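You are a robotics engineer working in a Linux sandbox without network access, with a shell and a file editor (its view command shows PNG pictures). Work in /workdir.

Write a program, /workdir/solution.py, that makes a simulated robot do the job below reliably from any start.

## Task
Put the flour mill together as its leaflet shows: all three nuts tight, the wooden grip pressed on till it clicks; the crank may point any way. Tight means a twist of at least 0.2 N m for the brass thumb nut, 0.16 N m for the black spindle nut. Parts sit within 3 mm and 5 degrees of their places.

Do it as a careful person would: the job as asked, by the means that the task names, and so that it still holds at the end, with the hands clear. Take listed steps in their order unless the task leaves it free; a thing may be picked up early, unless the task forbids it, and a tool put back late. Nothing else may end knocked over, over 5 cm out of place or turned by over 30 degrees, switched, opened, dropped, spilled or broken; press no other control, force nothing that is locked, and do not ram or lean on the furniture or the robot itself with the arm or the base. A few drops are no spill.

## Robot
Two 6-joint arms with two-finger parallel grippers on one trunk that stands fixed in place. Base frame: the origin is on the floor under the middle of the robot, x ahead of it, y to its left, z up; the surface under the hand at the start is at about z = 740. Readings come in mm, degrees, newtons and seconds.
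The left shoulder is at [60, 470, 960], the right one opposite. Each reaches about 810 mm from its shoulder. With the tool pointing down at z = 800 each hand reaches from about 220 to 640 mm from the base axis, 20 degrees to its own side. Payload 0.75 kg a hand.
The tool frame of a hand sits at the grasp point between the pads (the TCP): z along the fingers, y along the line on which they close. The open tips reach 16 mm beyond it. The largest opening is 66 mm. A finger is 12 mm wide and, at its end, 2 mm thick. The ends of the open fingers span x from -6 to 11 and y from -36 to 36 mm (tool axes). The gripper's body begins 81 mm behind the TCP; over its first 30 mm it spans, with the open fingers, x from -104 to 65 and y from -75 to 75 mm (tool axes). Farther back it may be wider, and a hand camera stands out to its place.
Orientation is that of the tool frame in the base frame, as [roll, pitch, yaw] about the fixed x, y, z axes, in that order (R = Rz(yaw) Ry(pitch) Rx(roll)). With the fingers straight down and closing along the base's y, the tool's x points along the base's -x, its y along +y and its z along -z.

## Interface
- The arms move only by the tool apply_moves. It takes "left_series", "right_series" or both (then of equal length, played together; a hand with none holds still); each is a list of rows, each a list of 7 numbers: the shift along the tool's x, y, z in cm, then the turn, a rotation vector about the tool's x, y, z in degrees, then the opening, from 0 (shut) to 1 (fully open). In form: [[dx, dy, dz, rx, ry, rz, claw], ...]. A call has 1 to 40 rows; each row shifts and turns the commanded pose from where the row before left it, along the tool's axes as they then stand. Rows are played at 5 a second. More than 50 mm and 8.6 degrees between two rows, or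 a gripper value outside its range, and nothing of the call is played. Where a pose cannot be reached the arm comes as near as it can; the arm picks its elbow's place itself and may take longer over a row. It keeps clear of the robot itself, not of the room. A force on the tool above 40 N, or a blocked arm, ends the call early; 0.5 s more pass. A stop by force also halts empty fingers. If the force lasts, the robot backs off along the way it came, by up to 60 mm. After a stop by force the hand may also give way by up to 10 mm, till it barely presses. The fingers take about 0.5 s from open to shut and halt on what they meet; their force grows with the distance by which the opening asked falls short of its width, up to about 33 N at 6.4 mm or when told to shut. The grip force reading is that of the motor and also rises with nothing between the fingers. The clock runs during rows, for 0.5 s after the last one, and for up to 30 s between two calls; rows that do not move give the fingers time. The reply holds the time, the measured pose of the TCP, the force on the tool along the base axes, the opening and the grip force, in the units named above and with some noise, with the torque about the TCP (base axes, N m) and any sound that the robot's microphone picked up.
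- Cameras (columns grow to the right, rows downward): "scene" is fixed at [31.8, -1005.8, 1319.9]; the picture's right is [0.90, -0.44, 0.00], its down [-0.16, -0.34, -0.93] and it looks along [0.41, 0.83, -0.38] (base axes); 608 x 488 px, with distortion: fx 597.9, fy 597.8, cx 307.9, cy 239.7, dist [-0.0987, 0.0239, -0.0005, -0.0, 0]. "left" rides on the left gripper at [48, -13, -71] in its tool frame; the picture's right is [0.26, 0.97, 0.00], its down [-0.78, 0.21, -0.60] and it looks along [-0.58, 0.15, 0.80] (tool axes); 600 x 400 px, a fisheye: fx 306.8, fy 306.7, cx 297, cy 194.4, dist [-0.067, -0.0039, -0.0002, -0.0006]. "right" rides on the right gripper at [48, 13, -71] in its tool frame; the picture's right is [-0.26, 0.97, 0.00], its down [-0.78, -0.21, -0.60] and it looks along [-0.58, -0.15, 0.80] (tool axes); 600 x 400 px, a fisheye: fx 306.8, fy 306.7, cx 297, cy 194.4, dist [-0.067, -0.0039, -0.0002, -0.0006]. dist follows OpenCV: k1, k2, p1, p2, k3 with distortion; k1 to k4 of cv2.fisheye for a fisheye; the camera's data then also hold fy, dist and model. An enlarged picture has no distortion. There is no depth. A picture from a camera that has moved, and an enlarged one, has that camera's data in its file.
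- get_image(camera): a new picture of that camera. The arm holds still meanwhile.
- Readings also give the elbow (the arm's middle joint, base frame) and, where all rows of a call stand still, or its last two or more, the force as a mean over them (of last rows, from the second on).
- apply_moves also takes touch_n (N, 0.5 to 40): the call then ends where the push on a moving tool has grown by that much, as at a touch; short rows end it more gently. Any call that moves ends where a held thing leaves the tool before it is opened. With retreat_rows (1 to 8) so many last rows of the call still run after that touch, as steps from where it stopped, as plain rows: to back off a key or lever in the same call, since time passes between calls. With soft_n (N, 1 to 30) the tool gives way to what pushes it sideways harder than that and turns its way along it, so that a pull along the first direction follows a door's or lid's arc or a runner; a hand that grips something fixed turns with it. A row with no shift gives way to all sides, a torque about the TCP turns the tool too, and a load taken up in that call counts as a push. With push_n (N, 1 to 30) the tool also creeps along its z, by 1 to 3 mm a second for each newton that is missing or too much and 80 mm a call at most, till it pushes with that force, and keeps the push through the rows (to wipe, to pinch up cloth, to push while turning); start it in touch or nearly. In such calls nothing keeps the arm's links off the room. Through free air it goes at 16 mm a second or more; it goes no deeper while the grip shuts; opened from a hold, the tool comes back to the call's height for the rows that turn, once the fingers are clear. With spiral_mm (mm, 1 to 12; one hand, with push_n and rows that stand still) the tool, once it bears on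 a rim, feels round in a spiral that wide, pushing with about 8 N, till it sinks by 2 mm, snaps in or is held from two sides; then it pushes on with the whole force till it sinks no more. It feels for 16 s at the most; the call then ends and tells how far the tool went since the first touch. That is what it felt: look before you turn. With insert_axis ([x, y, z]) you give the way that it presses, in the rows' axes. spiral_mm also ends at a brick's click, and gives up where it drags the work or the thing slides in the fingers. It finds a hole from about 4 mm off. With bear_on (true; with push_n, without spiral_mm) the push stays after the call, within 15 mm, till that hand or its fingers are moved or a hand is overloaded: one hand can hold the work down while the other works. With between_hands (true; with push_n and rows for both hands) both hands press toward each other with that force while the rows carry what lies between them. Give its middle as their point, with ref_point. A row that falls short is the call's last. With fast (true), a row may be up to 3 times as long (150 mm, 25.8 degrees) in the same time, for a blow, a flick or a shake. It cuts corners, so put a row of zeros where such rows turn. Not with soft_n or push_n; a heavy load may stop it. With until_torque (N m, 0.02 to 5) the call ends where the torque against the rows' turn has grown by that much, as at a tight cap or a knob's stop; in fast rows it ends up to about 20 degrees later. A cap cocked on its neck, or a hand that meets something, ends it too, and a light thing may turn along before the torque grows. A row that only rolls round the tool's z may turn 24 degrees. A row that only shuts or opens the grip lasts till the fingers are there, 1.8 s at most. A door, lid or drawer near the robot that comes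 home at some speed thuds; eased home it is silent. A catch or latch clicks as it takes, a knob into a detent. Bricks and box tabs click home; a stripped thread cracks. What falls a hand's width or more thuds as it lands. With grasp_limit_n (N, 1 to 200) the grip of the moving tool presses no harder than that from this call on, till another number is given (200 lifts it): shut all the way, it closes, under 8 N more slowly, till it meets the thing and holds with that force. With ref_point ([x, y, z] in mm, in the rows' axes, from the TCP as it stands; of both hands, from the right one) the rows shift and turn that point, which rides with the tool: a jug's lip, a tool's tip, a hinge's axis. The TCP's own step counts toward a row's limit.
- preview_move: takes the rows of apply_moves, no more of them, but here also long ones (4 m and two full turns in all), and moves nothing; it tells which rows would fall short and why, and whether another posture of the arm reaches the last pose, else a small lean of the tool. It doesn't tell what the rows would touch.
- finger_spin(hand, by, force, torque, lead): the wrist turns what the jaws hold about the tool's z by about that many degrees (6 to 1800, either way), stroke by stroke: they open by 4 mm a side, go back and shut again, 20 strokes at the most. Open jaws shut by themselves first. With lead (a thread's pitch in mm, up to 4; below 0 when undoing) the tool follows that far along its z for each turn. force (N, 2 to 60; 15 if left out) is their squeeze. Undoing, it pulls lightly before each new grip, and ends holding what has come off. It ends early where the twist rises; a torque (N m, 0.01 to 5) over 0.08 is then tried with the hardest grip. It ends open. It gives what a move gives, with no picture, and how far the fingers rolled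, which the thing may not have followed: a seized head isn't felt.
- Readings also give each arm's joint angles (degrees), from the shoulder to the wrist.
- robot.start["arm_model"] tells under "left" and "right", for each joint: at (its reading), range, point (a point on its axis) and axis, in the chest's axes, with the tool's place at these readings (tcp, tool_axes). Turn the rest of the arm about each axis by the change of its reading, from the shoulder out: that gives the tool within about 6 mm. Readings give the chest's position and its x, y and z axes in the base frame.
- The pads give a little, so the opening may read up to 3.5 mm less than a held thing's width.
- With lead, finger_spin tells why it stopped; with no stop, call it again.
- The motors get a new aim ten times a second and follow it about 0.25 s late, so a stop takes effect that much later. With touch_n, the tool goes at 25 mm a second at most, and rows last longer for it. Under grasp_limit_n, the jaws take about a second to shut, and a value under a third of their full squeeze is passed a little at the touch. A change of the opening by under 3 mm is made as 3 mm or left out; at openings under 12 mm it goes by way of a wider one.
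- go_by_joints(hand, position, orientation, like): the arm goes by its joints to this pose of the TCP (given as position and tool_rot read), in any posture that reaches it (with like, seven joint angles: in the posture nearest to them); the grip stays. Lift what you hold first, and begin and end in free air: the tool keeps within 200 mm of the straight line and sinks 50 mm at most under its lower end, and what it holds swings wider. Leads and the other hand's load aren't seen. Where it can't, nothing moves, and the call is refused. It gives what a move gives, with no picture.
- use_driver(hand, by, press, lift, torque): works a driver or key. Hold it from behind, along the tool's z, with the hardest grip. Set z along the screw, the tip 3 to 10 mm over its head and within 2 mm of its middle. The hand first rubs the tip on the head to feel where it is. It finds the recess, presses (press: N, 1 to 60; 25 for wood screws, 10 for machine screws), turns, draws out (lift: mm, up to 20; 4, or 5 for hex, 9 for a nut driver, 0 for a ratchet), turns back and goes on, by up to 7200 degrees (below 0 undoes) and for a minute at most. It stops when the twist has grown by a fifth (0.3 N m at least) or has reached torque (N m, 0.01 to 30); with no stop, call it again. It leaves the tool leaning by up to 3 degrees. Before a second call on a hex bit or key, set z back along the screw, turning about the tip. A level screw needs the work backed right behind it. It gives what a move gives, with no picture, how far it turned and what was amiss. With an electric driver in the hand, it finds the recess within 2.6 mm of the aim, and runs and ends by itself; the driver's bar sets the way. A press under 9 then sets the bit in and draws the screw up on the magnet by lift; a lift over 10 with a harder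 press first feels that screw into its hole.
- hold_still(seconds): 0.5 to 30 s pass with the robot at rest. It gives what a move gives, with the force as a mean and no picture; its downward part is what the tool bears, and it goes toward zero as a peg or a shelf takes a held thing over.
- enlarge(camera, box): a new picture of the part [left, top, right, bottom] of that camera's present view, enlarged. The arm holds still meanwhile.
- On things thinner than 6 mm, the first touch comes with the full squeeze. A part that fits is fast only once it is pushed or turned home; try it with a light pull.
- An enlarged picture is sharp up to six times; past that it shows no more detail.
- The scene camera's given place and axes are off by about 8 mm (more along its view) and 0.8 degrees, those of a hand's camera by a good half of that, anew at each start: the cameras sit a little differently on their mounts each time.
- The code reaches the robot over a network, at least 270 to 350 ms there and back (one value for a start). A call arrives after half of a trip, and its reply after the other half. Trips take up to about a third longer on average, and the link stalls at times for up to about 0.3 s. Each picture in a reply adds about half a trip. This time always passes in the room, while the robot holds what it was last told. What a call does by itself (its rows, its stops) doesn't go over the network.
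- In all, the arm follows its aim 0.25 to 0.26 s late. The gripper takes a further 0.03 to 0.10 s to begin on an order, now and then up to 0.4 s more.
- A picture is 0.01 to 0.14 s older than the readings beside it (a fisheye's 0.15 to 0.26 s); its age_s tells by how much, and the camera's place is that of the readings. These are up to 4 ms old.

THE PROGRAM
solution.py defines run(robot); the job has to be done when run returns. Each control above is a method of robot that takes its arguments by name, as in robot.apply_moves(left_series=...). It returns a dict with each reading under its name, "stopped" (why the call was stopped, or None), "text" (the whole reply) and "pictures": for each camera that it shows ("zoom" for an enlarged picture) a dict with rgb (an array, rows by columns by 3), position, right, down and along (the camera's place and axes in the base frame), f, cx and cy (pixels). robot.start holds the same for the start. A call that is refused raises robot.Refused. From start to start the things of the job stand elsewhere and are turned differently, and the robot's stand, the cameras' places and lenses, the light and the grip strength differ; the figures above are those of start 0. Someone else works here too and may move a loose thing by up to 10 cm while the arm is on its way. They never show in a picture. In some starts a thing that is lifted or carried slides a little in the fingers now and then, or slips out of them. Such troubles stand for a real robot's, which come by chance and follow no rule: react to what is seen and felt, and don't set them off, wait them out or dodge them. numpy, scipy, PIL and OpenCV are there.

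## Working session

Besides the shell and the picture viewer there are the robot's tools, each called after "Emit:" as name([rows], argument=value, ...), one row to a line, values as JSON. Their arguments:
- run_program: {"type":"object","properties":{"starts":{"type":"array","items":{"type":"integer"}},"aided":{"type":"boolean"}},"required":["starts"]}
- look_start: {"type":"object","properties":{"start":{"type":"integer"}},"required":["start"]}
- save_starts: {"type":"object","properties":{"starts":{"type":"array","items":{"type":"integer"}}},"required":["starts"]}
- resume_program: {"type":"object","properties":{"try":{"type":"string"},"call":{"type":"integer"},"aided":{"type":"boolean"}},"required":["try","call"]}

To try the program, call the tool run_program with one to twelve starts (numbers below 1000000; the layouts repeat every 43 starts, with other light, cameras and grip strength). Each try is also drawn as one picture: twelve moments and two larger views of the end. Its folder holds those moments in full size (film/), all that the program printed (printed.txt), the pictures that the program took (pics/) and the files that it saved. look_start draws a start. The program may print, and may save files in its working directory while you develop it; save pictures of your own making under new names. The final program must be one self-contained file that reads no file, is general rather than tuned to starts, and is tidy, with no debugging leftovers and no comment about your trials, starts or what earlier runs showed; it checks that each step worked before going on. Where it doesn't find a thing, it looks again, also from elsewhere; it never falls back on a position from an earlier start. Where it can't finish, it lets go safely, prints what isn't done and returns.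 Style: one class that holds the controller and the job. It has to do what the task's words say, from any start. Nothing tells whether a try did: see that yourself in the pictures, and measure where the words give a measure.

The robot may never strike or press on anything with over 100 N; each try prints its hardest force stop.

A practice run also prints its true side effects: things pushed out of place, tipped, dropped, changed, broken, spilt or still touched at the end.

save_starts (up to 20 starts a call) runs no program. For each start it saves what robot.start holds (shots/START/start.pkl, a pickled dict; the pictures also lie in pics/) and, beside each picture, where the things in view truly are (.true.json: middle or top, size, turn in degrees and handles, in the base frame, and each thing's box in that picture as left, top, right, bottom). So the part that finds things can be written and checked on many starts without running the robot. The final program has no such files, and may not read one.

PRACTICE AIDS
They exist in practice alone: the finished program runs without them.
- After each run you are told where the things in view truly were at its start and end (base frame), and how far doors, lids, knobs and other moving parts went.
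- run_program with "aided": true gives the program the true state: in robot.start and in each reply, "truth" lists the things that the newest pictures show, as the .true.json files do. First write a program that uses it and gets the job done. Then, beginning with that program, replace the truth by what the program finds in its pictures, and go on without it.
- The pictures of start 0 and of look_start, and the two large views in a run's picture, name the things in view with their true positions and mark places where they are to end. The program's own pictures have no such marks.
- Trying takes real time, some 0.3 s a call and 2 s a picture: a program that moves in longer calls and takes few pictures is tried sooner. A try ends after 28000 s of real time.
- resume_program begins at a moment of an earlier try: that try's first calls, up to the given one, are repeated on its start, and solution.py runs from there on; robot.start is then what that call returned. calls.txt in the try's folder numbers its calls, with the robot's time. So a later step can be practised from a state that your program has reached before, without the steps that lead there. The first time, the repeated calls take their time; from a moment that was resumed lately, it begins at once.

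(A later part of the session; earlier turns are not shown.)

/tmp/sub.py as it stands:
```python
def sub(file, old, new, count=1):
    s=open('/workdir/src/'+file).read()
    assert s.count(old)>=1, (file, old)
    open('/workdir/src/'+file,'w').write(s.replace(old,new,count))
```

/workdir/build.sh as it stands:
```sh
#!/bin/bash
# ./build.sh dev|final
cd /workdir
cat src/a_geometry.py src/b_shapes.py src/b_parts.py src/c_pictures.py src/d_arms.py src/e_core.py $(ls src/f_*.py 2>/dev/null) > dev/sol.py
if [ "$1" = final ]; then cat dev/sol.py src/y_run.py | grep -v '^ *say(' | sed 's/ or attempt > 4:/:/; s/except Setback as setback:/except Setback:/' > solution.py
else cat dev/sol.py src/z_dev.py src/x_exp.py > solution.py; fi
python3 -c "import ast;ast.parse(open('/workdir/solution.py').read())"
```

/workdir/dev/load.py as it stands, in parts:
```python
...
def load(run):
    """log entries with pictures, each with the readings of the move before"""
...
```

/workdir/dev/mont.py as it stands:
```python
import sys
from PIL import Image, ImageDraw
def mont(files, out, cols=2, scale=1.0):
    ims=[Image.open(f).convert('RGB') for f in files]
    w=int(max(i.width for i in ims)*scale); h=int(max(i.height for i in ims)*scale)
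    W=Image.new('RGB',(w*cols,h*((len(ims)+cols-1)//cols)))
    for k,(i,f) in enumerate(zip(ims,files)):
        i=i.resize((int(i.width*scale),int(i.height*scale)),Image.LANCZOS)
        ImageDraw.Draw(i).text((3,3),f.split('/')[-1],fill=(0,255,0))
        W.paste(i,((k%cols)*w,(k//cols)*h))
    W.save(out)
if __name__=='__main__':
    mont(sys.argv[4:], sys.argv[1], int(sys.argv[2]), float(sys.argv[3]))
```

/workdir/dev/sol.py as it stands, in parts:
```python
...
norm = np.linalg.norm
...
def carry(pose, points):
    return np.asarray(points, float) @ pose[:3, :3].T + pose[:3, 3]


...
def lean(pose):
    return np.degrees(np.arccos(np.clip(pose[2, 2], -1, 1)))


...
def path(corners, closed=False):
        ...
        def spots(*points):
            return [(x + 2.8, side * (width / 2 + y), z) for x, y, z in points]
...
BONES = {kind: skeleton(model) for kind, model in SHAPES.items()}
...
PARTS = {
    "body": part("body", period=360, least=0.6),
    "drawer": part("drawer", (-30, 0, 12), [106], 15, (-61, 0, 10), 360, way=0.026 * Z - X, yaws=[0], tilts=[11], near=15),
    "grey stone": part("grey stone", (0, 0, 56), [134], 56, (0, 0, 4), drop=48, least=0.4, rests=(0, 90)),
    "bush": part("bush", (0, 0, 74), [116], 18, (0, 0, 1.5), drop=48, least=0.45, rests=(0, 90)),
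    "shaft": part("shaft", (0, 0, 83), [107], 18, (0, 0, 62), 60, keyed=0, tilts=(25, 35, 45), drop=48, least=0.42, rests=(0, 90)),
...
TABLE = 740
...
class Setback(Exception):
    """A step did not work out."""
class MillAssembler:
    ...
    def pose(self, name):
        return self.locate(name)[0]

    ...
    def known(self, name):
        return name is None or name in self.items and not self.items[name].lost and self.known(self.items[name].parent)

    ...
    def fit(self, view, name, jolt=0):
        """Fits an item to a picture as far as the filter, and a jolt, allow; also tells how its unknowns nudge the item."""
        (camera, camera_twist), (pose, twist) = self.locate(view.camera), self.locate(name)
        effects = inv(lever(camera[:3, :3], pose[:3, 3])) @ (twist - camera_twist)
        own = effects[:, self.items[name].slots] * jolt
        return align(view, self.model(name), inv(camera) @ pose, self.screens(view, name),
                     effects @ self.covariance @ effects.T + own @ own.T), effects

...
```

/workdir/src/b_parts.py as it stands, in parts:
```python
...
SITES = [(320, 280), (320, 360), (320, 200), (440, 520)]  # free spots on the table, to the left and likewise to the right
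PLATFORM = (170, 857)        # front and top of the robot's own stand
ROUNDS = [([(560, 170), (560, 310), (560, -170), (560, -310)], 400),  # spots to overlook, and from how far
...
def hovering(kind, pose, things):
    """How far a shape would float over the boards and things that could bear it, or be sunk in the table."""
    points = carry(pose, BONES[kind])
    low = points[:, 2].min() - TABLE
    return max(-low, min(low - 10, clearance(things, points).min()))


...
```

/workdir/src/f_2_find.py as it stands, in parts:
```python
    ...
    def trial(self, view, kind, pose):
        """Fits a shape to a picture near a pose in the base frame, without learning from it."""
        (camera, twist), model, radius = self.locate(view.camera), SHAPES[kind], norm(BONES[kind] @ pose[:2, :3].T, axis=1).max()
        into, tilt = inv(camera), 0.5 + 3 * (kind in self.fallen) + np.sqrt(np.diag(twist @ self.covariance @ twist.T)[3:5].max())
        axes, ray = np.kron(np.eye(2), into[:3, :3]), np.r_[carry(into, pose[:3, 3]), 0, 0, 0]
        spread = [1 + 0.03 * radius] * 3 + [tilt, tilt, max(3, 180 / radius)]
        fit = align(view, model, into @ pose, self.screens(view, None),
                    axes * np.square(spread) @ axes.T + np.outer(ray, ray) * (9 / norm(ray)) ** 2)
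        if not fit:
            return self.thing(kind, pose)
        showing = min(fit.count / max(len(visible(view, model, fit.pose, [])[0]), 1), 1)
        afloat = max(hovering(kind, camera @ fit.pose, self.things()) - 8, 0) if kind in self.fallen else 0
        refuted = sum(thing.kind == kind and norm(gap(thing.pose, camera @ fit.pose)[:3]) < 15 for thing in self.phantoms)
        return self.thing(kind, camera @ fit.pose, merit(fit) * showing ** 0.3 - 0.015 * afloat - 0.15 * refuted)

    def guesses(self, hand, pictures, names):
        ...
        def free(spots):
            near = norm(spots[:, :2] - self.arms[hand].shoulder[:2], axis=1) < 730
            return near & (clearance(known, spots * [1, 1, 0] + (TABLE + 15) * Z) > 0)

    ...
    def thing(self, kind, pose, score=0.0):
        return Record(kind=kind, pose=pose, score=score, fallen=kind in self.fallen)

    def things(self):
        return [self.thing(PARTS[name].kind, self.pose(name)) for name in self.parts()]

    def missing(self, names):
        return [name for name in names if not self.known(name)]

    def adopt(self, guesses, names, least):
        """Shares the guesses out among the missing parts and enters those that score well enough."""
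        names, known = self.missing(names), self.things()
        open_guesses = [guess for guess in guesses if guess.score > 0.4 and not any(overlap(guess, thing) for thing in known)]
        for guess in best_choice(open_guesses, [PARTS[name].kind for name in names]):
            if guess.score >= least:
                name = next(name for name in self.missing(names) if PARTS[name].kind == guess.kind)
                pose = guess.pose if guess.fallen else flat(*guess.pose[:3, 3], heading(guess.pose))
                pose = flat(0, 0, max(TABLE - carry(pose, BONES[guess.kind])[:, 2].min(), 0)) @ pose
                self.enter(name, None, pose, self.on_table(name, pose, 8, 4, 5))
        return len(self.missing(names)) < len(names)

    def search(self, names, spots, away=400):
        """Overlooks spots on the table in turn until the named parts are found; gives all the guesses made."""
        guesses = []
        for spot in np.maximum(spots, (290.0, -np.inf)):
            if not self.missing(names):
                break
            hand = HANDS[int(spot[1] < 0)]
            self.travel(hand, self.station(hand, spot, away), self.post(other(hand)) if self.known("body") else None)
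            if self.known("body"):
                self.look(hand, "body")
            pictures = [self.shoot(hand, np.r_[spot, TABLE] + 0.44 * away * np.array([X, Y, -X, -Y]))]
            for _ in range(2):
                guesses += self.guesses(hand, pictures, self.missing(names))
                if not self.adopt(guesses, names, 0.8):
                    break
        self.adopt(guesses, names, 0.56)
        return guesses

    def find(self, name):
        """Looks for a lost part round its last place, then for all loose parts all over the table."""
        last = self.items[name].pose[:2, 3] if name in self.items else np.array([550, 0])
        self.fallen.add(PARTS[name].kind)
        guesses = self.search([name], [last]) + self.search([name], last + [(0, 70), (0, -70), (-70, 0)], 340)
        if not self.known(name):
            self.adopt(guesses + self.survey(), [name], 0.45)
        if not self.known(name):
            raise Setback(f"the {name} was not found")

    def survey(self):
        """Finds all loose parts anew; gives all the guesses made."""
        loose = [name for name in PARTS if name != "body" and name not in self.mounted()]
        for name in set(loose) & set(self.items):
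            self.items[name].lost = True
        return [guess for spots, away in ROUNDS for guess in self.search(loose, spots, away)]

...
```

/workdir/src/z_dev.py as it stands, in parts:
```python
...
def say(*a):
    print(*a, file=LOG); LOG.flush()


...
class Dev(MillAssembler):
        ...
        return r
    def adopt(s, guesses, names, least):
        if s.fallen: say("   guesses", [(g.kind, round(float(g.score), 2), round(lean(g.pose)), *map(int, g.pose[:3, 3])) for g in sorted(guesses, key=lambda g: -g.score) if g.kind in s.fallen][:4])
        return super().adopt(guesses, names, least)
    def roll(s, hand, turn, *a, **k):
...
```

View /tmp/m1.png

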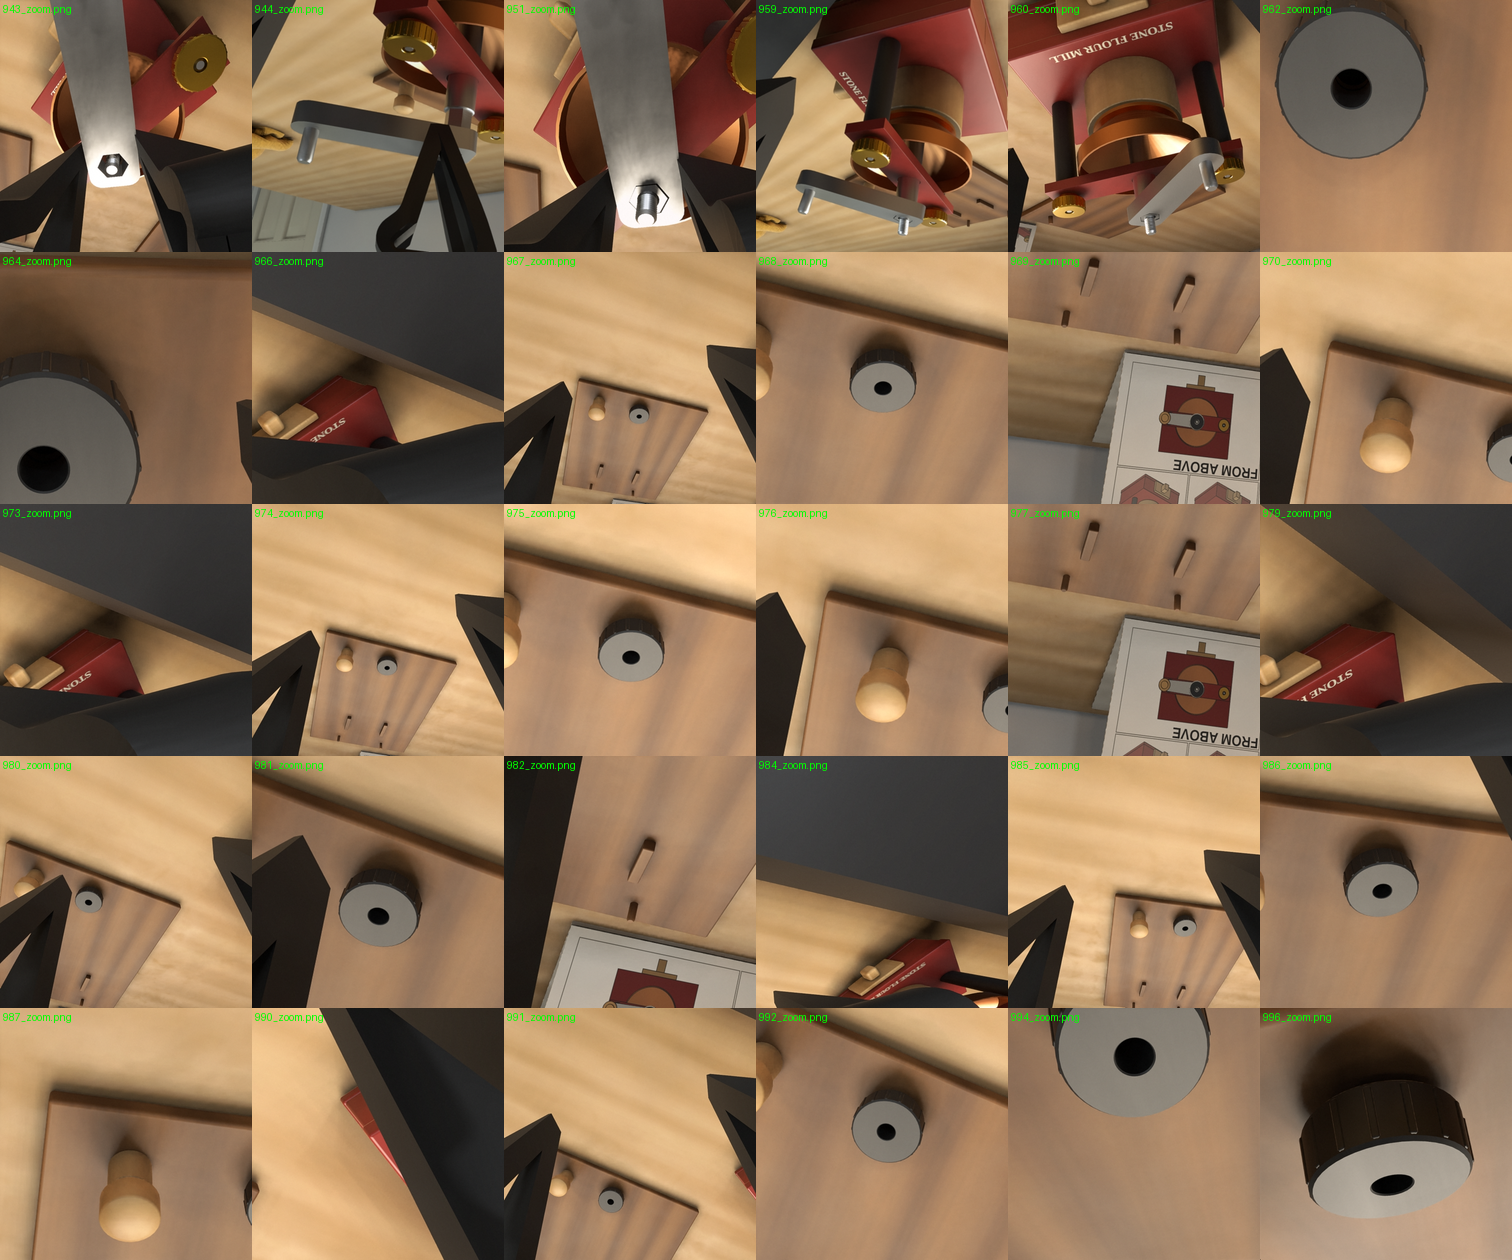

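```bash
cd /workdir; P=runs/052_start28/pics; L=$(ls $P | grep png | sort -n | awk -F_ '$1>=270 && $1<=450 {print $1}' | tr '\n' ' '); echo $L; python3 dev/mont.py /tmp/m1.png 9 0.28 $(for n in $L; do echo $P/${n}_zoom.png; done | head -90)
```

```text
270 271 272 273 276 278 280 281 282 283 284 285 287 288 291 293 298 299 301 302 304 305 308 316 317 319 321 328 329 336 337 338 339 340 343 345 346 347 348 350 351 352 353 355 356 358 359 361 362 363 364 367 368 369 371 372 373 375 377 378 379 380 381 384 386 394 396 398 399 400 401 402 403 406 407 408 409 410 411 413 414 415 416 417 418 419 420 422 423 424 426 428 430 441 443
```

View /tmp/m1.png

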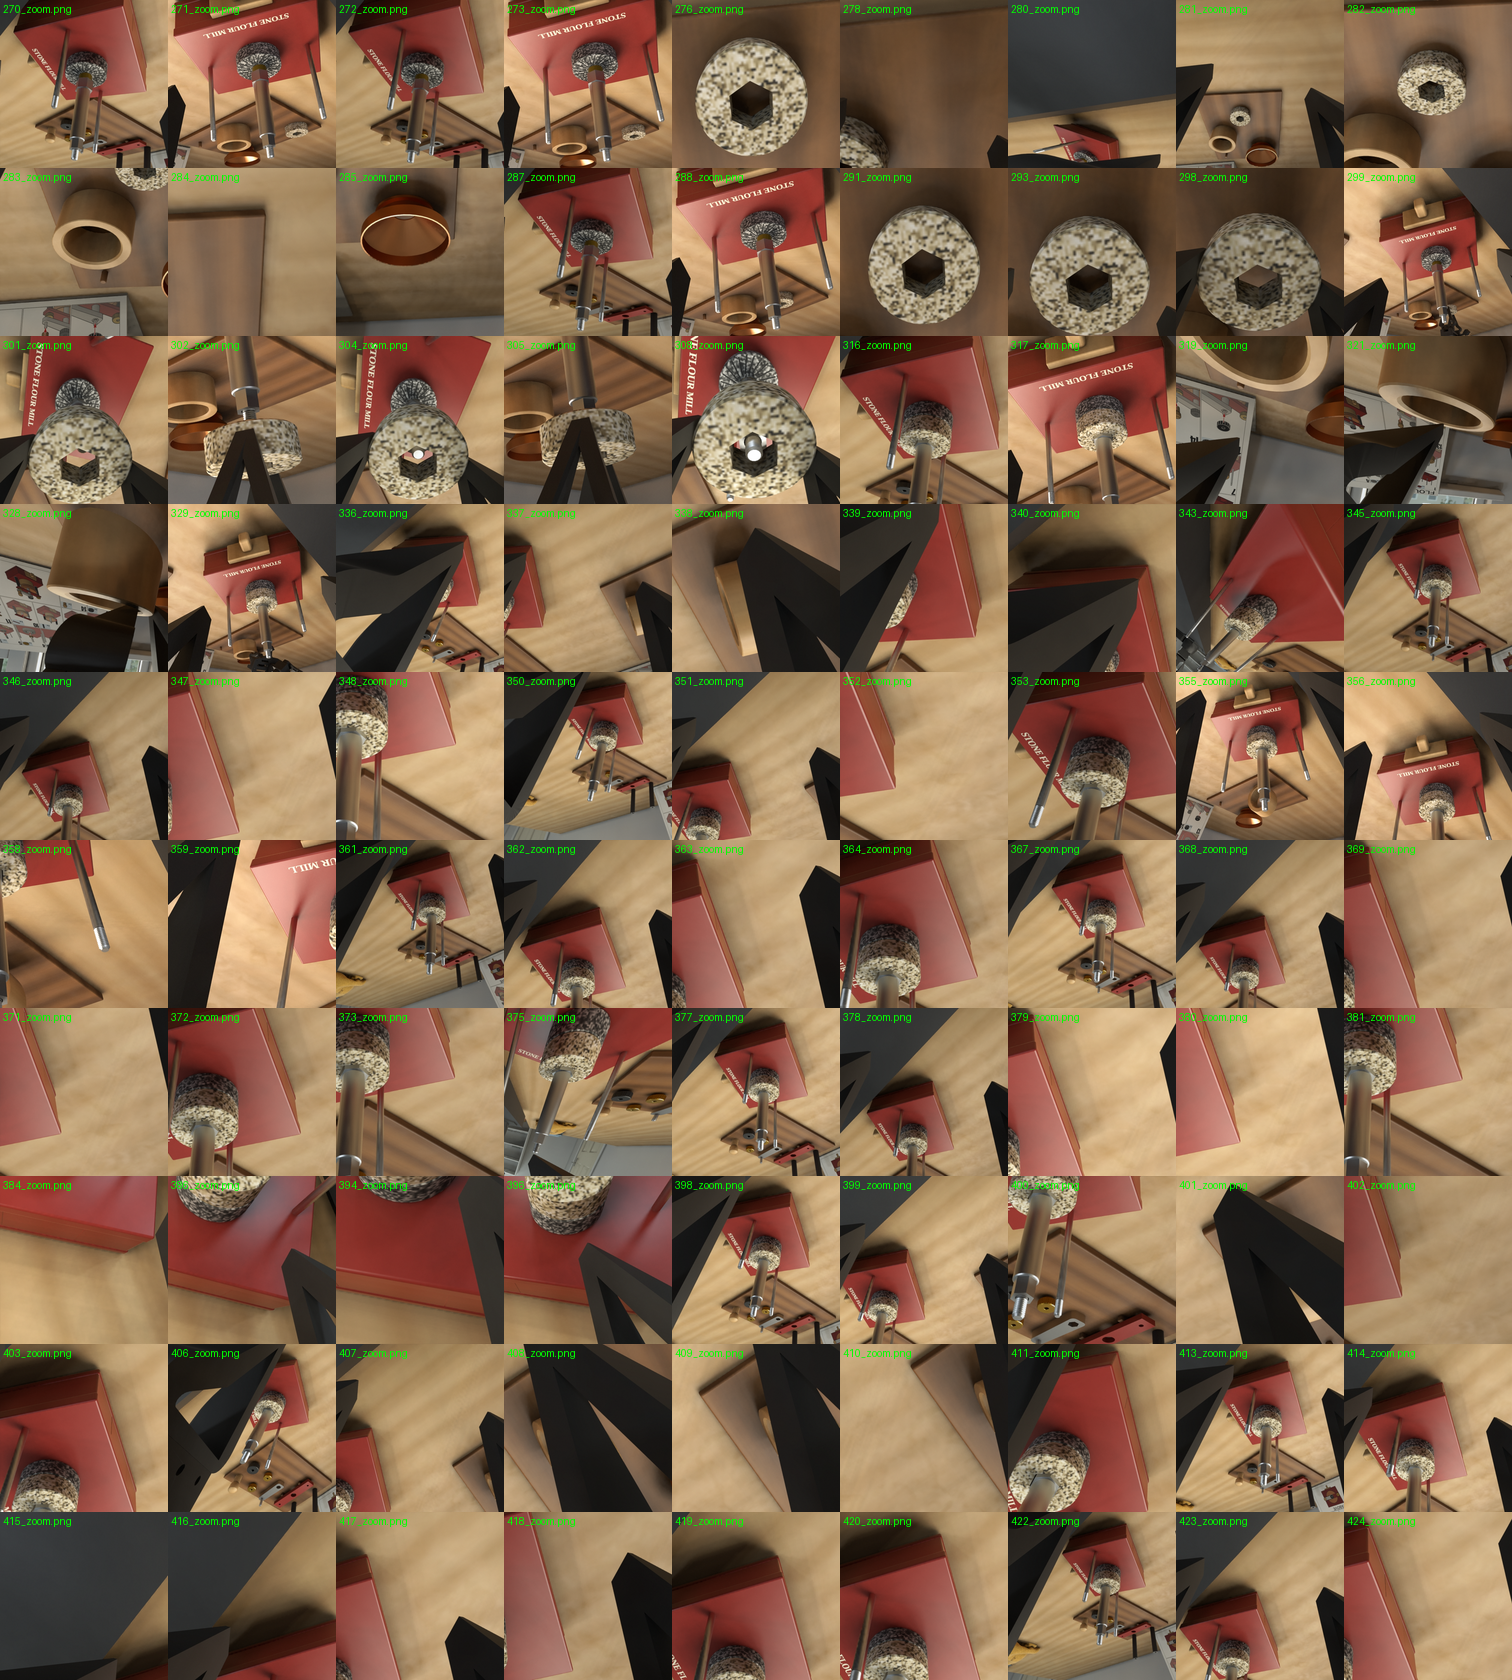

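```bash
cd /workdir; cat > /tmp/lows.py <<'E'
import sys,pickle,glob; sys.path.insert(0,'/workdir/dev')
from replay import *
import sol
from sol import *
from collections import defaultdict
L=defaultdict(list)
for f in sorted(glob.glob('/workdir/runs/0[345]*/state_survey.pkl')):
    try: st=pickle.load(open(f,'rb'))
    except Exception as e: print(f,e); continue
    for n,it in st['items'].items():
        if n in PARTS and n!='body' and not it.lost:
            L[PARTS[n].kind].append(round(carry(it.pose,BONES[PARTS[n].kind])[:,2].min()-TABLE))
for k,v in L.items(): print(k,sorted(v))
E
python3 /tmp/lows.py
```

```text
casing [9, 10, 10, 10, 10, 10, 10, 10, 10, 10, 10, 11, 11, 11, 11, 11, 11, 11, 11, 11, 11, 11, 11, 11, 12, 12, 12, 12, 12, 12, 12, 12]
bush [11, 11, 11, 11, 11, 11, 11, 11, 12, 12, 12, 12, 12, 12, 12, 12, 12, 13, 13, 13, 13, 13, 13, 13, 13, 13, 13, 13, 13, 14, 15, 16]
hopper [12, 12, 12, 13, 13, 13, 13, 13, 13, 13, 13, 13, 13, 13, 13, 13, 13, 14, 14, 14, 14, 14, 14, 14, 14, 14, 15, 15, 15, 15, 15, 15]
drawer [10, 10, 10, 10, 10, 10, 10, 11, 11, 11, 11, 11, 11, 11, 11, 11, 11, 11, 12, 12, 12, 12, 12, 12, 12, 12, 12, 12, 12, 13, 13, 13]
pillar [0, 7, 7, 7, 7, 7, 7, 8, 8, 8, 8, 8, 8, 8, 8, 8, 8, 8, 8, 8, 8, 8, 8, 8, 9, 9, 9, 9, 9, 9, 9, 9, 9, 9, 9, 9, 9, 10, 10, 10, 10, 10, 10, 10, 10, 10, 10, 10, 11, 11, 11, 11, 11, 11, 11, 11, 12, 12, 12, 12, 12, 13, 13, 15]
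bridge [17, 17, 18, 18, 18, 18, 18, 18, 18, 19, 19, 19, 19, 19, 19, 19, 19, 19, 19, 19, 20, 20, 20, 20, 20, 20, 20, 20, 20, 20, 21, 21]
thumb nut [3, 3, 4, 4, 4, 5, 5, 5, 5, 5, 5, 5, 6, 6, 6, 6, 6, 6, 6, 6, 6, 6, 6, 6, 6, 6, 6, 7, 7, 7, 7, 7, 7, 7, 7, 7, 7, 7, 7, 7, 7, 7, 7, 7, 7, 8, 8, 8, 8, 8, 8, 9, 9, 9, 9, 9, 9, 9, 10, 10, 10, 10, 11, 11]
spindle nut [0, 0, 14, 15, 15, 15, 15, 16, 16, 16, 16, 16, 16, 17, 17, 17, 17, 17, 17, 17, 17, 17, 18, 18, 18, 18, 18, 18, 19, 19, 19, 20]
grip [0, 5, 5, 6, 6, 6, 7, 7, 7, 8, 8, 8, 8, 8, 8, 8, 8, 8, 8, 9, 9, 9, 9, 9, 9, 9, 10, 10, 10, 10, 11, 55]
crank [0, 7, 8, 9, 9, 9, 9, 9, 9, 9, 9, 9, 9, 9, 9, 9, 9, 10, 10, 10, 10, 10, 10, 11, 11, 11, 11, 11, 11, 11, 11, 12]
grey stone [10, 10, 10, 11, 11, 11, 11, 12, 12, 12, 12, 12, 12, 12, 12, 12, 13, 13, 13, 13, 13, 13, 13, 13, 14, 14, 14, 14, 14, 14, 15, 15]
beige stone [9, 10, 10, 10, 10, 10, 11, 11, 11, 11, 11, 11, 11, 11, 11, 12, 12, 12, 12, 12, 12, 12, 12, 13, 13, 13, 13, 13, 14, 14, 14, 14]
shaft [10, 11, 11, 12, 12, 12, 12, 12, 12, 12, 12, 13, 13, 13, 13, 13, 13, 13, 13, 13, 13, 14, 14, 14, 14, 14, 14, 14, 14, 14, 15, 16]
```

```bash
cd /workdir; for f in runs/04[0357]*/log.txt runs/05[01]*/log.txt; do n=$(grep -c "guesses \[(" $f); [ $n -gt 0 ] && { echo "== $f"; grep -E "guesses \[\(|^note|^> (grasp|find|place)|^> survey" $f | uniq | awk '/guesses/{g=$0; next} {if(g){print substr(g,1,150); g=""; c=2} if(c>0){print substr($0,1,60); c--}}' | head -24; }; done 2>/dev/null | head -190
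```

```text
== runs/040_start1/log.txt
   guesses [('spindle nut', np.float64(0.91), 176, 342.0, -252.0, 763.0), ('spindle nut', np.float64(0.85), 0, 342.0, -252.0, 741.0), ('spindle nut', 
> grasp #119 t270 spindle nut 23.763629733176447 right
> grasp #136 t310 spindle nut 32.96340076817842 right
   guesses [('spindle nut', np.float64(0.87), 177, 241.0, -211.0, 762.0), ('spindle nut', np.float64(0.81), 0, 242.0, -208.0, 739.0), ('spindle nut', 
> grasp #143 t326 spindle nut 21.04917935302523 left
note the fingers missed the spindle nut
   guesses [('shaft', np.float64(0.77), 91, 471.0, 222.0, 761.0), ('shaft', np.float64(0.43), 103, 569.0, 288.0, 731.0)]
> grasp #187 t414 shaft 298.1175690836879 left
> grasp #207 t463 shaft 16.330910873385584 left
   guesses [('grip', np.float64(0.77), 6, 239.0, -229.0, 780.0)]
> grasp #239 t523 grip 0.1421123008644622 right
note the fingers missed the grip
   guesses [('hopper', np.float64(0.92), 0, 588.0, 303.0, 752.0)]
> grasp #294 t628 hopper 0.03639012951167979 left
note recovered hopper
== runs/040_start7/log.txt
   guesses [('spindle nut', np.float64(0.88), 0, 423.0, -216.0, 751.0), ('spindle nut', np.float64(0.58), 178, 422.0, -216.0, 775.0), ('spindle nut', 
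> grasp #122 t267 spindle nut 0.014355742937474793 right
note recovered spindle nut
   guesses [('shaft', np.float64(0.66), 91, 459.0, 284.0, 761.0)]
> survey #182 t402
   guesses [('casing', np.float64(0.93), 1, 558.0, 205.0, 750.0), ('hopper', np.float64(0.9), 0, 634.0, 319.0, 752.0), ('bush', np.float64(0.9), 0, 52
> grasp #235 t579 shaft 157.18487343247224 left
> grasp #253 t634 shaft 17.349119305733648 left
   guesses [('crank', np.float64(0.88), 1, 531.0, -219.0, 749.0), ('crank', np.float64(0.51), 1, 531.0, -291.0, 750.0)]
> grasp #308 t746 crank 130.54264950066835 right
note recovered crank
   guesses [('bush', np.float64(0.92), 0, 495.0, 321.0, 752.0), ('bush', np.float64(0.75), 86, 721.0, 272.0, 769.0), ('bush', np.float64(0.71), 86, 72
> grasp #344 t812 bush 19.034933382682485 left
note recovered bush
== runs/040_start8/log.txt
   guesses [('thumb nut', np.float64(0.92), 1, 459.0, -276.0, 748.0), ('thumb nut', np.float64(0.52), 177, 460.0, -274.0, 768.0), ('thumb nut', np.flo
> grasp #122 t282 thumb nut 1 8.019224131325274 right
note recovered thumb nut 1
   guesses [('shaft', np.float64(0.36), 89, 387.0, 272.0, 749.0), ('shaft', np.float64(0.35), 94, 390.0, 203.0, 743.0), ('shaft', np.float64(0.34), 94
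> survey #191 t440
   guesses [('shaft', np.float64(0.41), 0, 396.0, -78.0, 758.0), ('shaft', np.float64(0.39), 4, 399.0, -81.0, 786.0), ('shaft', np.float64(0.36), 94, 
note the shaft was not found
> find #312 t823 shaft
   guesses [('spindle nut', np.float64(0.7), 1, 482.0, -312.0, 712.0), ('shaft', np.float64(0.58), 9, 710.0, -172.0, 720.0), ('shaft', np.float64(0.57
> grasp #424 t1176 shaft 17.778467206377407 right
note the shaft is not where it was
   guesses [('shaft', np.float64(0.49), 88, 588.0, -296.0, 774.0), ('shaft', np.float64(0.48), 93, 603.0, -159.0, 750.0), ('shaft', np.float64(0.45), 
> survey #445 t1223
   guesses [('spindle nut', np.float64(0.66), 0, 483.0, -313.0, 711.0), ('shaft', np.float64(0.58), 8, 713.0, -170.0, 718.0), ('shaft', np.float64(0.5
> grasp #554 t1573 shaft 18.016456782894693 right
note the shaft is not where it was
   guesses [('grip', np.float64(0.65), 3, 527.0, -234.0, 702.0), ('grip', np.float64(0.53), 16, 444.0, -279.0, 746.0), ('grip', np.float64(0.52), 102,
> grasp #586 t1639 grip 2.5238578374505694 right
note the grip is not where it was
   guesses [('grip', np.float64(0.47), 89, 777.0, -271.0, 740.0), ('grip', np.float64(0.42), 91, 732.0, -277.0, 758.0), ('grip', np.float64(0.38), 5, 
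> survey #607 t1682
   guesses [('shaft', np.float64(0.55), 87, 339.0, -107.0, 757.0), ('shaft', np.float64(0.4), 1, 401.0, -82.0, 756.0), ('shaft', np.float64(0.34), 94,
> grasp #740 t2068 grip 8.362184604714864 right
note the fingers met something on their way to the grip
== runs/040_start9/log.txt
   guesses [('spindle nut', np.float64(0.91), 0, 437.0, -204.0, 752.0), ('spindle nut', np.float64(0.57), 90, 692.0, -302.0, 762.0), ('spindle nut', n
> grasp #104 t255 spindle nut 0.08623042808166172 right
note recovered spindle nut
   guesses [('bush', np.float64(0.95), 0, 537.0, 328.0, 753.0), ('casing', np.float64(0.94), 1, 566.0, 196.0, 751.0), ('pillar', np.float64(0.94), 2, 
> grasp #199 t517 shaft 448.24173231674183 left
note the fingers missed the shaft
   guesses [('grip', np.float64(0.66), 81, 318.0, -279.0, 746.0), ('grip', np.float64(0.43), 3, 320.0, -277.0, 727.0)]
> grasp #251 t640 grip 29.699152588624248 right
> grasp #268 t684 grip 0.22142090078768378 right
   guesses [('bush', np.float64(0.95), 0, 544.0, 303.0, 752.0), ('bush', np.float64(0.78), 96, 729.0, 209.0, 765.0), ('bush', np.float64(0.77), 79, 55
> grasp #300 t747 bush 18.34289776041127 left
note recovered bush
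== runs/043_start15/log.txt
   guesses [('pillar', np.float64(0.72), 2, 488.0, -234.0, 764.0), ('pillar', np.float64(0.71), 1, 676.0, -282.0, 748.0), ('pillar', np.float64(0.51),
> grasp #393 t863 pillar 2 12.292463729396582 right
note the pillar 2 is not where it was
   guesses [('pillar', np.float64(0.94), 2, 679.0, -281.0, 748.0), ('pillar', np.float64(0.8), 7, 671.0, -281.0, 748.0), ('pillar', np.float64(0.76), 
> grasp #403 t887 pillar 2 22.41682853516302 right
> place #412 t916 pillar 2 right
   guesses [('crank', np.float64(0.91), 1, 563.0, -158.0, 751.0), ('crank', np.float64(0.51), 0, 563.0, -230.0, 753.0)]
> grasp #774 t1610 crank 2.83991972164716 right
> place #783 t1629 crank right
== runs/043_start17/log.txt
   guesses [('drawer', np.float64(0.41), 5, 381.0, 14.0, 797.0), ('drawer', np.float64(0.39), 9, 389.0, 72.0, 805.0), ('drawer', np.float64(0.35), 7, 
> survey #238 t548
   guesses [('drawer', np.float64(0.41), 5, 381.0, 14.0, 797.0), ('drawer', np.float64(0.39), 9, 389.0, 72.0, 805.0), ('drawer', np.float64(0.35), 7, 
note the drawer was not found
> find #358 t867 drawer
   guesses [('drawer', np.float64(0.4), 9, 388.0, 73.0, 807.0), ('drawer', np.float64(0.39), 3, 406.0, 13.0, 797.0), ('drawer', np.float64(0.39), 10, 
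> survey #374 t897
   guesses [('drawer', np.float64(0.4), 9, 388.0, 73.0, 807.0), ('drawer', np.float64(0.39), 3, 406.0, 13.0, 797.0), ('drawer', np.float64(0.39), 10, 
note the drawer was not found
> find #501 t1213 drawer
   guesses [('drawer', np.float64(0.44), 5, 386.0, 9.0, 793.0), ('drawer', np.float64(0.39), 5, 408.0, 12.0, 795.0), ('drawer', np.float64(0.34), 7, 4
> survey #517 t1245
   guesses [('drawer', np.float64(0.44), 5, 386.0, 9.0, 793.0), ('drawer', np.float64(0.39), 5, 408.0, 12.0, 795.0), ('drawer', np.float64(0.34), 7, 4
note the drawer was not found
== runs/045_start52/log.txt
   guesses [('hopper', np.float64(0.94), 0, 578.0, 293.0, 752.0)]
> grasp #328 t698 hopper 0.14692060970302073 left
> place #338 t718 hopper left
== runs/047_start60/log.txt
   guesses [('crank', np.float64(0.42), 2, 676.0, -329.0, 760.0)]
> survey #823 t1575
   guesses [('crank', np.float64(0.43), 9, 662.0, -328.0, 754.0), ('crank', np.float64(0.42), 2, 676.0, -329.0, 760.0)]
> grasp #848 t1624 crank 10.391721927833238 right
> place #857 t1642 crank right
== runs/047_start87/log.txt
   guesses [('crank', np.float64(0.45), 9, 668.0, -330.0, 759.0), ('crank', np.float64(0.43), 4, 659.0, -332.0, 752.0), ('crank', np.float64(0.43), 6,
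> survey #733 t1467
   guesses [('crank', np.float64(0.55), 3, 558.0, -314.0, 757.0), ('crank', np.float64(0.49), 13, 723.0, -187.0, 761.0), ('crank', np.float64(0.45), 9
> grasp #758 t1520 crank 10.679234273559032 right
> place #768 t1540 crank right
== runs/047_start89/log.txt
   guesses [('beige stone', np.float64(0.71), 1, 480.0, 243.0, 750.0), ('beige stone', np.float64(0.53), 86, 418.0, 355.0, 769.0), ('beige stone', np.
> grasp #322 t645 beige stone 13.626301337973612 left
> place #333 t667 beige stone left
== runs/047_start96/log.txt
   guesses [('bush', np.float64(0.96), 0, 504.0, 249.0, 753.0), ('bush', np.float64(0.78), 96, 724.0, 234.0, 764.0), ('bush', np.float64(0.72), 75, 51
> grasp #264 t538 bush 18.773465706435392 left
> place #274 t570 bush left
== runs/050_start24/log.txt
   guesses [('shaft', np.float64(0.46), 95, 198.0, 15.0, 808.0), ('shaft', np.float64(0.45), 89, 224.0, -66.0, 800.0), ('shaft', np.float64(0.41), 88,
> survey #25 t712
   guesses [('shaft', np.float64(0.46), 95, 198.0, 15.0, 808.0), ('shaft', np.float64(0.45), 89, 224.0, -66.0, 800.0), ('shaft', np.float64(0.41), 88,
> grasp #147 t1092 shaft 45.60029546359203 left
note the shaft is not where it was
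   guesses [('shaft', np.float64(0.65), 90, 263.0, 262.0, 751.0), ('shaft', np.float64(0.42), 88, 186.0, 203.0, 750.0)]
note the way was blocked
> find #160 t1134 shaft
   guesses [('shaft', np.float64(0.11), 81, 189.0, 221.0, 723.0)]
note the way was blocked
> find #169 t1161 shaft
   guesses [('shaft', np.float64(0.29), 85, 186.0, 213.0, 737.0), ('shaft', np.float64(0.15), 99, 195.0, 221.0, 737.0)]
note the way was blocked
> find #178 t1188 shaft
   guesses [('shaft', np.float64(0.4), 86, 185.0, 210.0, 743.0), ('shaft', np.float64(0.35), 94, 230.0, 71.0, 808.0)]
note the way was blocked
> find #187 t1214 shaft
   guesses [('shaft', np.float64(0.37), 88, 186.0, 203.0, 751.0), ('shaft', np.float64(0.16), 74, 201.0, 227.0, 730.0)]
note the way was blocked
== runs/051_start24/log.txt
   guesses [('shaft', 0.63, 91, 262, 263, 751), ('shaft', 0.41, 94, 189, 200, 755)]
> grasp #11 t671 shaft 162.40998531483484 left
> grasp #30 t717 shaft 14.881881853400385 left
```

```bash
cd /workdir; cp -r src src_bak12; cat > /tmp/e1.py <<'E'
import sys; sys.path.insert(0,'/tmp')
from sub import sub
sub('f_2_find.py','''        afloat = max(hovering(kind, camera @ fit.pose, self.things()) - 8, 0) if kind in self.fallen else 0
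''','''        afloat = max(hovering(kind, camera @ fit.pose, self.things() if kind in self.fallen else []) - 10, 0)
''')
sub('f_2_find.py','''            near = norm(spots[:, :2] - self.arms[hand].shoulder[:2], axis=1) < 730
''','''            near = (norm(spots[:, :2] - self.arms[hand].shoulder[:2], axis=1) < 730) & (spots[:, 0] < LEAFLET)
''')
sub('b_parts.py','''PLATFORM = (170, 857) ''','''LEAFLET = 720                # what seems to lie farther ahead than this is drawn on the leaflet, or out of reach
PLATFORM = (170, 857) ''')
sub('f_2_find.py','''    def adopt(self, guesses, names, least):
        """Shares the guesses out among the missing parts and enters those that score well enough."""''','''    def adopt(self, guesses, names, least, doubt=0):
        """Shares the guesses out among the missing parts and enters those that score well enough.

        A part that may lie any way gives more false guesses, so it has to score more by some doubt.
        """''')
sub('f_2_find.py','''            if guess.score >= least:
''','''            if guess.score >= least + doubt * guess.fallen:
''')
sub('f_2_find.py','''        self.adopt(guesses, names, 0.56)
        return guesses''','''        self.adopt(guesses, names, 0.56, 0.12)
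        return guesses''')
sub('f_2_find.py','''        """Looks for a lost part round its last place, then for all loose parts all over the table."""
        last = self.items[name].pose[:2, 3] if name in self.items else np.array([550, 0])
        self.fallen.add(PARTS[name].kind)
        guesses = self.search([name], [last]) + self.search([name], last + [(0, 70), (0, -70), (-70, 0)], 340)
        if not self.known(name):
            self.adopt(guesses + self.survey(), [name], 0.45)
        if not self.known(name):
            raise Setback(f"the {name} was not found")
''','''        """Looks for a lost part round its last place, unless that misled before, then for all loose parts everywhere.

        It counts as standing upright, unless it has been handled or is hard to find.
        """
        kind, guesses = PARTS[name].kind, []
        misled = sum(thing.kind == kind for thing in self.phantoms) > 1
        if name in self.places or misled:
            self.fallen.add(kind)
        if name in self.items and not misled:
            last = self.items[name].pose[:2, 3]
            guesses = self.search([name], [last]) + self.search([name], last + [(0, 70), (0, -70), (-70, 0)], 340)
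            self.adopt(guesses, [name], 0.62)
        if not self.known(name):
            self.adopt(guesses + self.survey(), [name], 0.45)
        if not self.known(name):
            self.fallen.add(kind)
            raise Setback(f"the {name} was not found")
''')
sub('z_dev.py','''    def adopt(s, guesses, names, least):
        if s.fallen: say("   guesses", [(g.kind, round(float(g.score), 2), round(lean(g.pose)), *map(int, g.pose[:3, 3])) for g in sorted(guesses, key=lambda g: -g.score) if g.kind in s.fallen][:4])
        return super().adopt(guesses, names, least)''','''    def adopt(s, guesses, names, *a):
        before = s.missing(names); kinds = {PARTS[n].kind for n in before}
        if len(kinds) == 1: say("   guesses", [(g.kind, round(float(g.score), 2), round(lean(g.pose)), *map(int, g.pose[:3, 3])) for g in sorted(guesses, key=lambda g: -g.score) if g.kind in kinds][:4])
        r = super().adopt(guesses, names, *a)
        for n in before:
            if s.known(n): say("   adopted", n, a, s.pose(n)[:3, 3].round(), [round(float(g.score), 2) for g in guesses if g.kind == PARTS[n].kind and norm(g.pose[:2, 3] - s.pose(n)[:2, 3]) < 0.01][:1])
        return r''')
E
python3 /tmp/e1.py && ./build.sh dev; grep -n "self.places" src/*.py | cut -c1-170
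```

```text
src/e_core.py:10:        self.items, self.covariance, self.places = {}, np.zeros((0, 0)), {}
src/f_2_find.py:105:        if name in self.places or misled:
src/f_4_parts.py:47:            self.places[name] = arm.taken.pose
src/f_4_parts.py:91:        place = self.places[name]
src/f_4_parts.py:114:            self.places[name] = place
src/f_6_job.py:31:            self.places[name] = self.plan_lay(name, hand, grasp, [0])[1]
```

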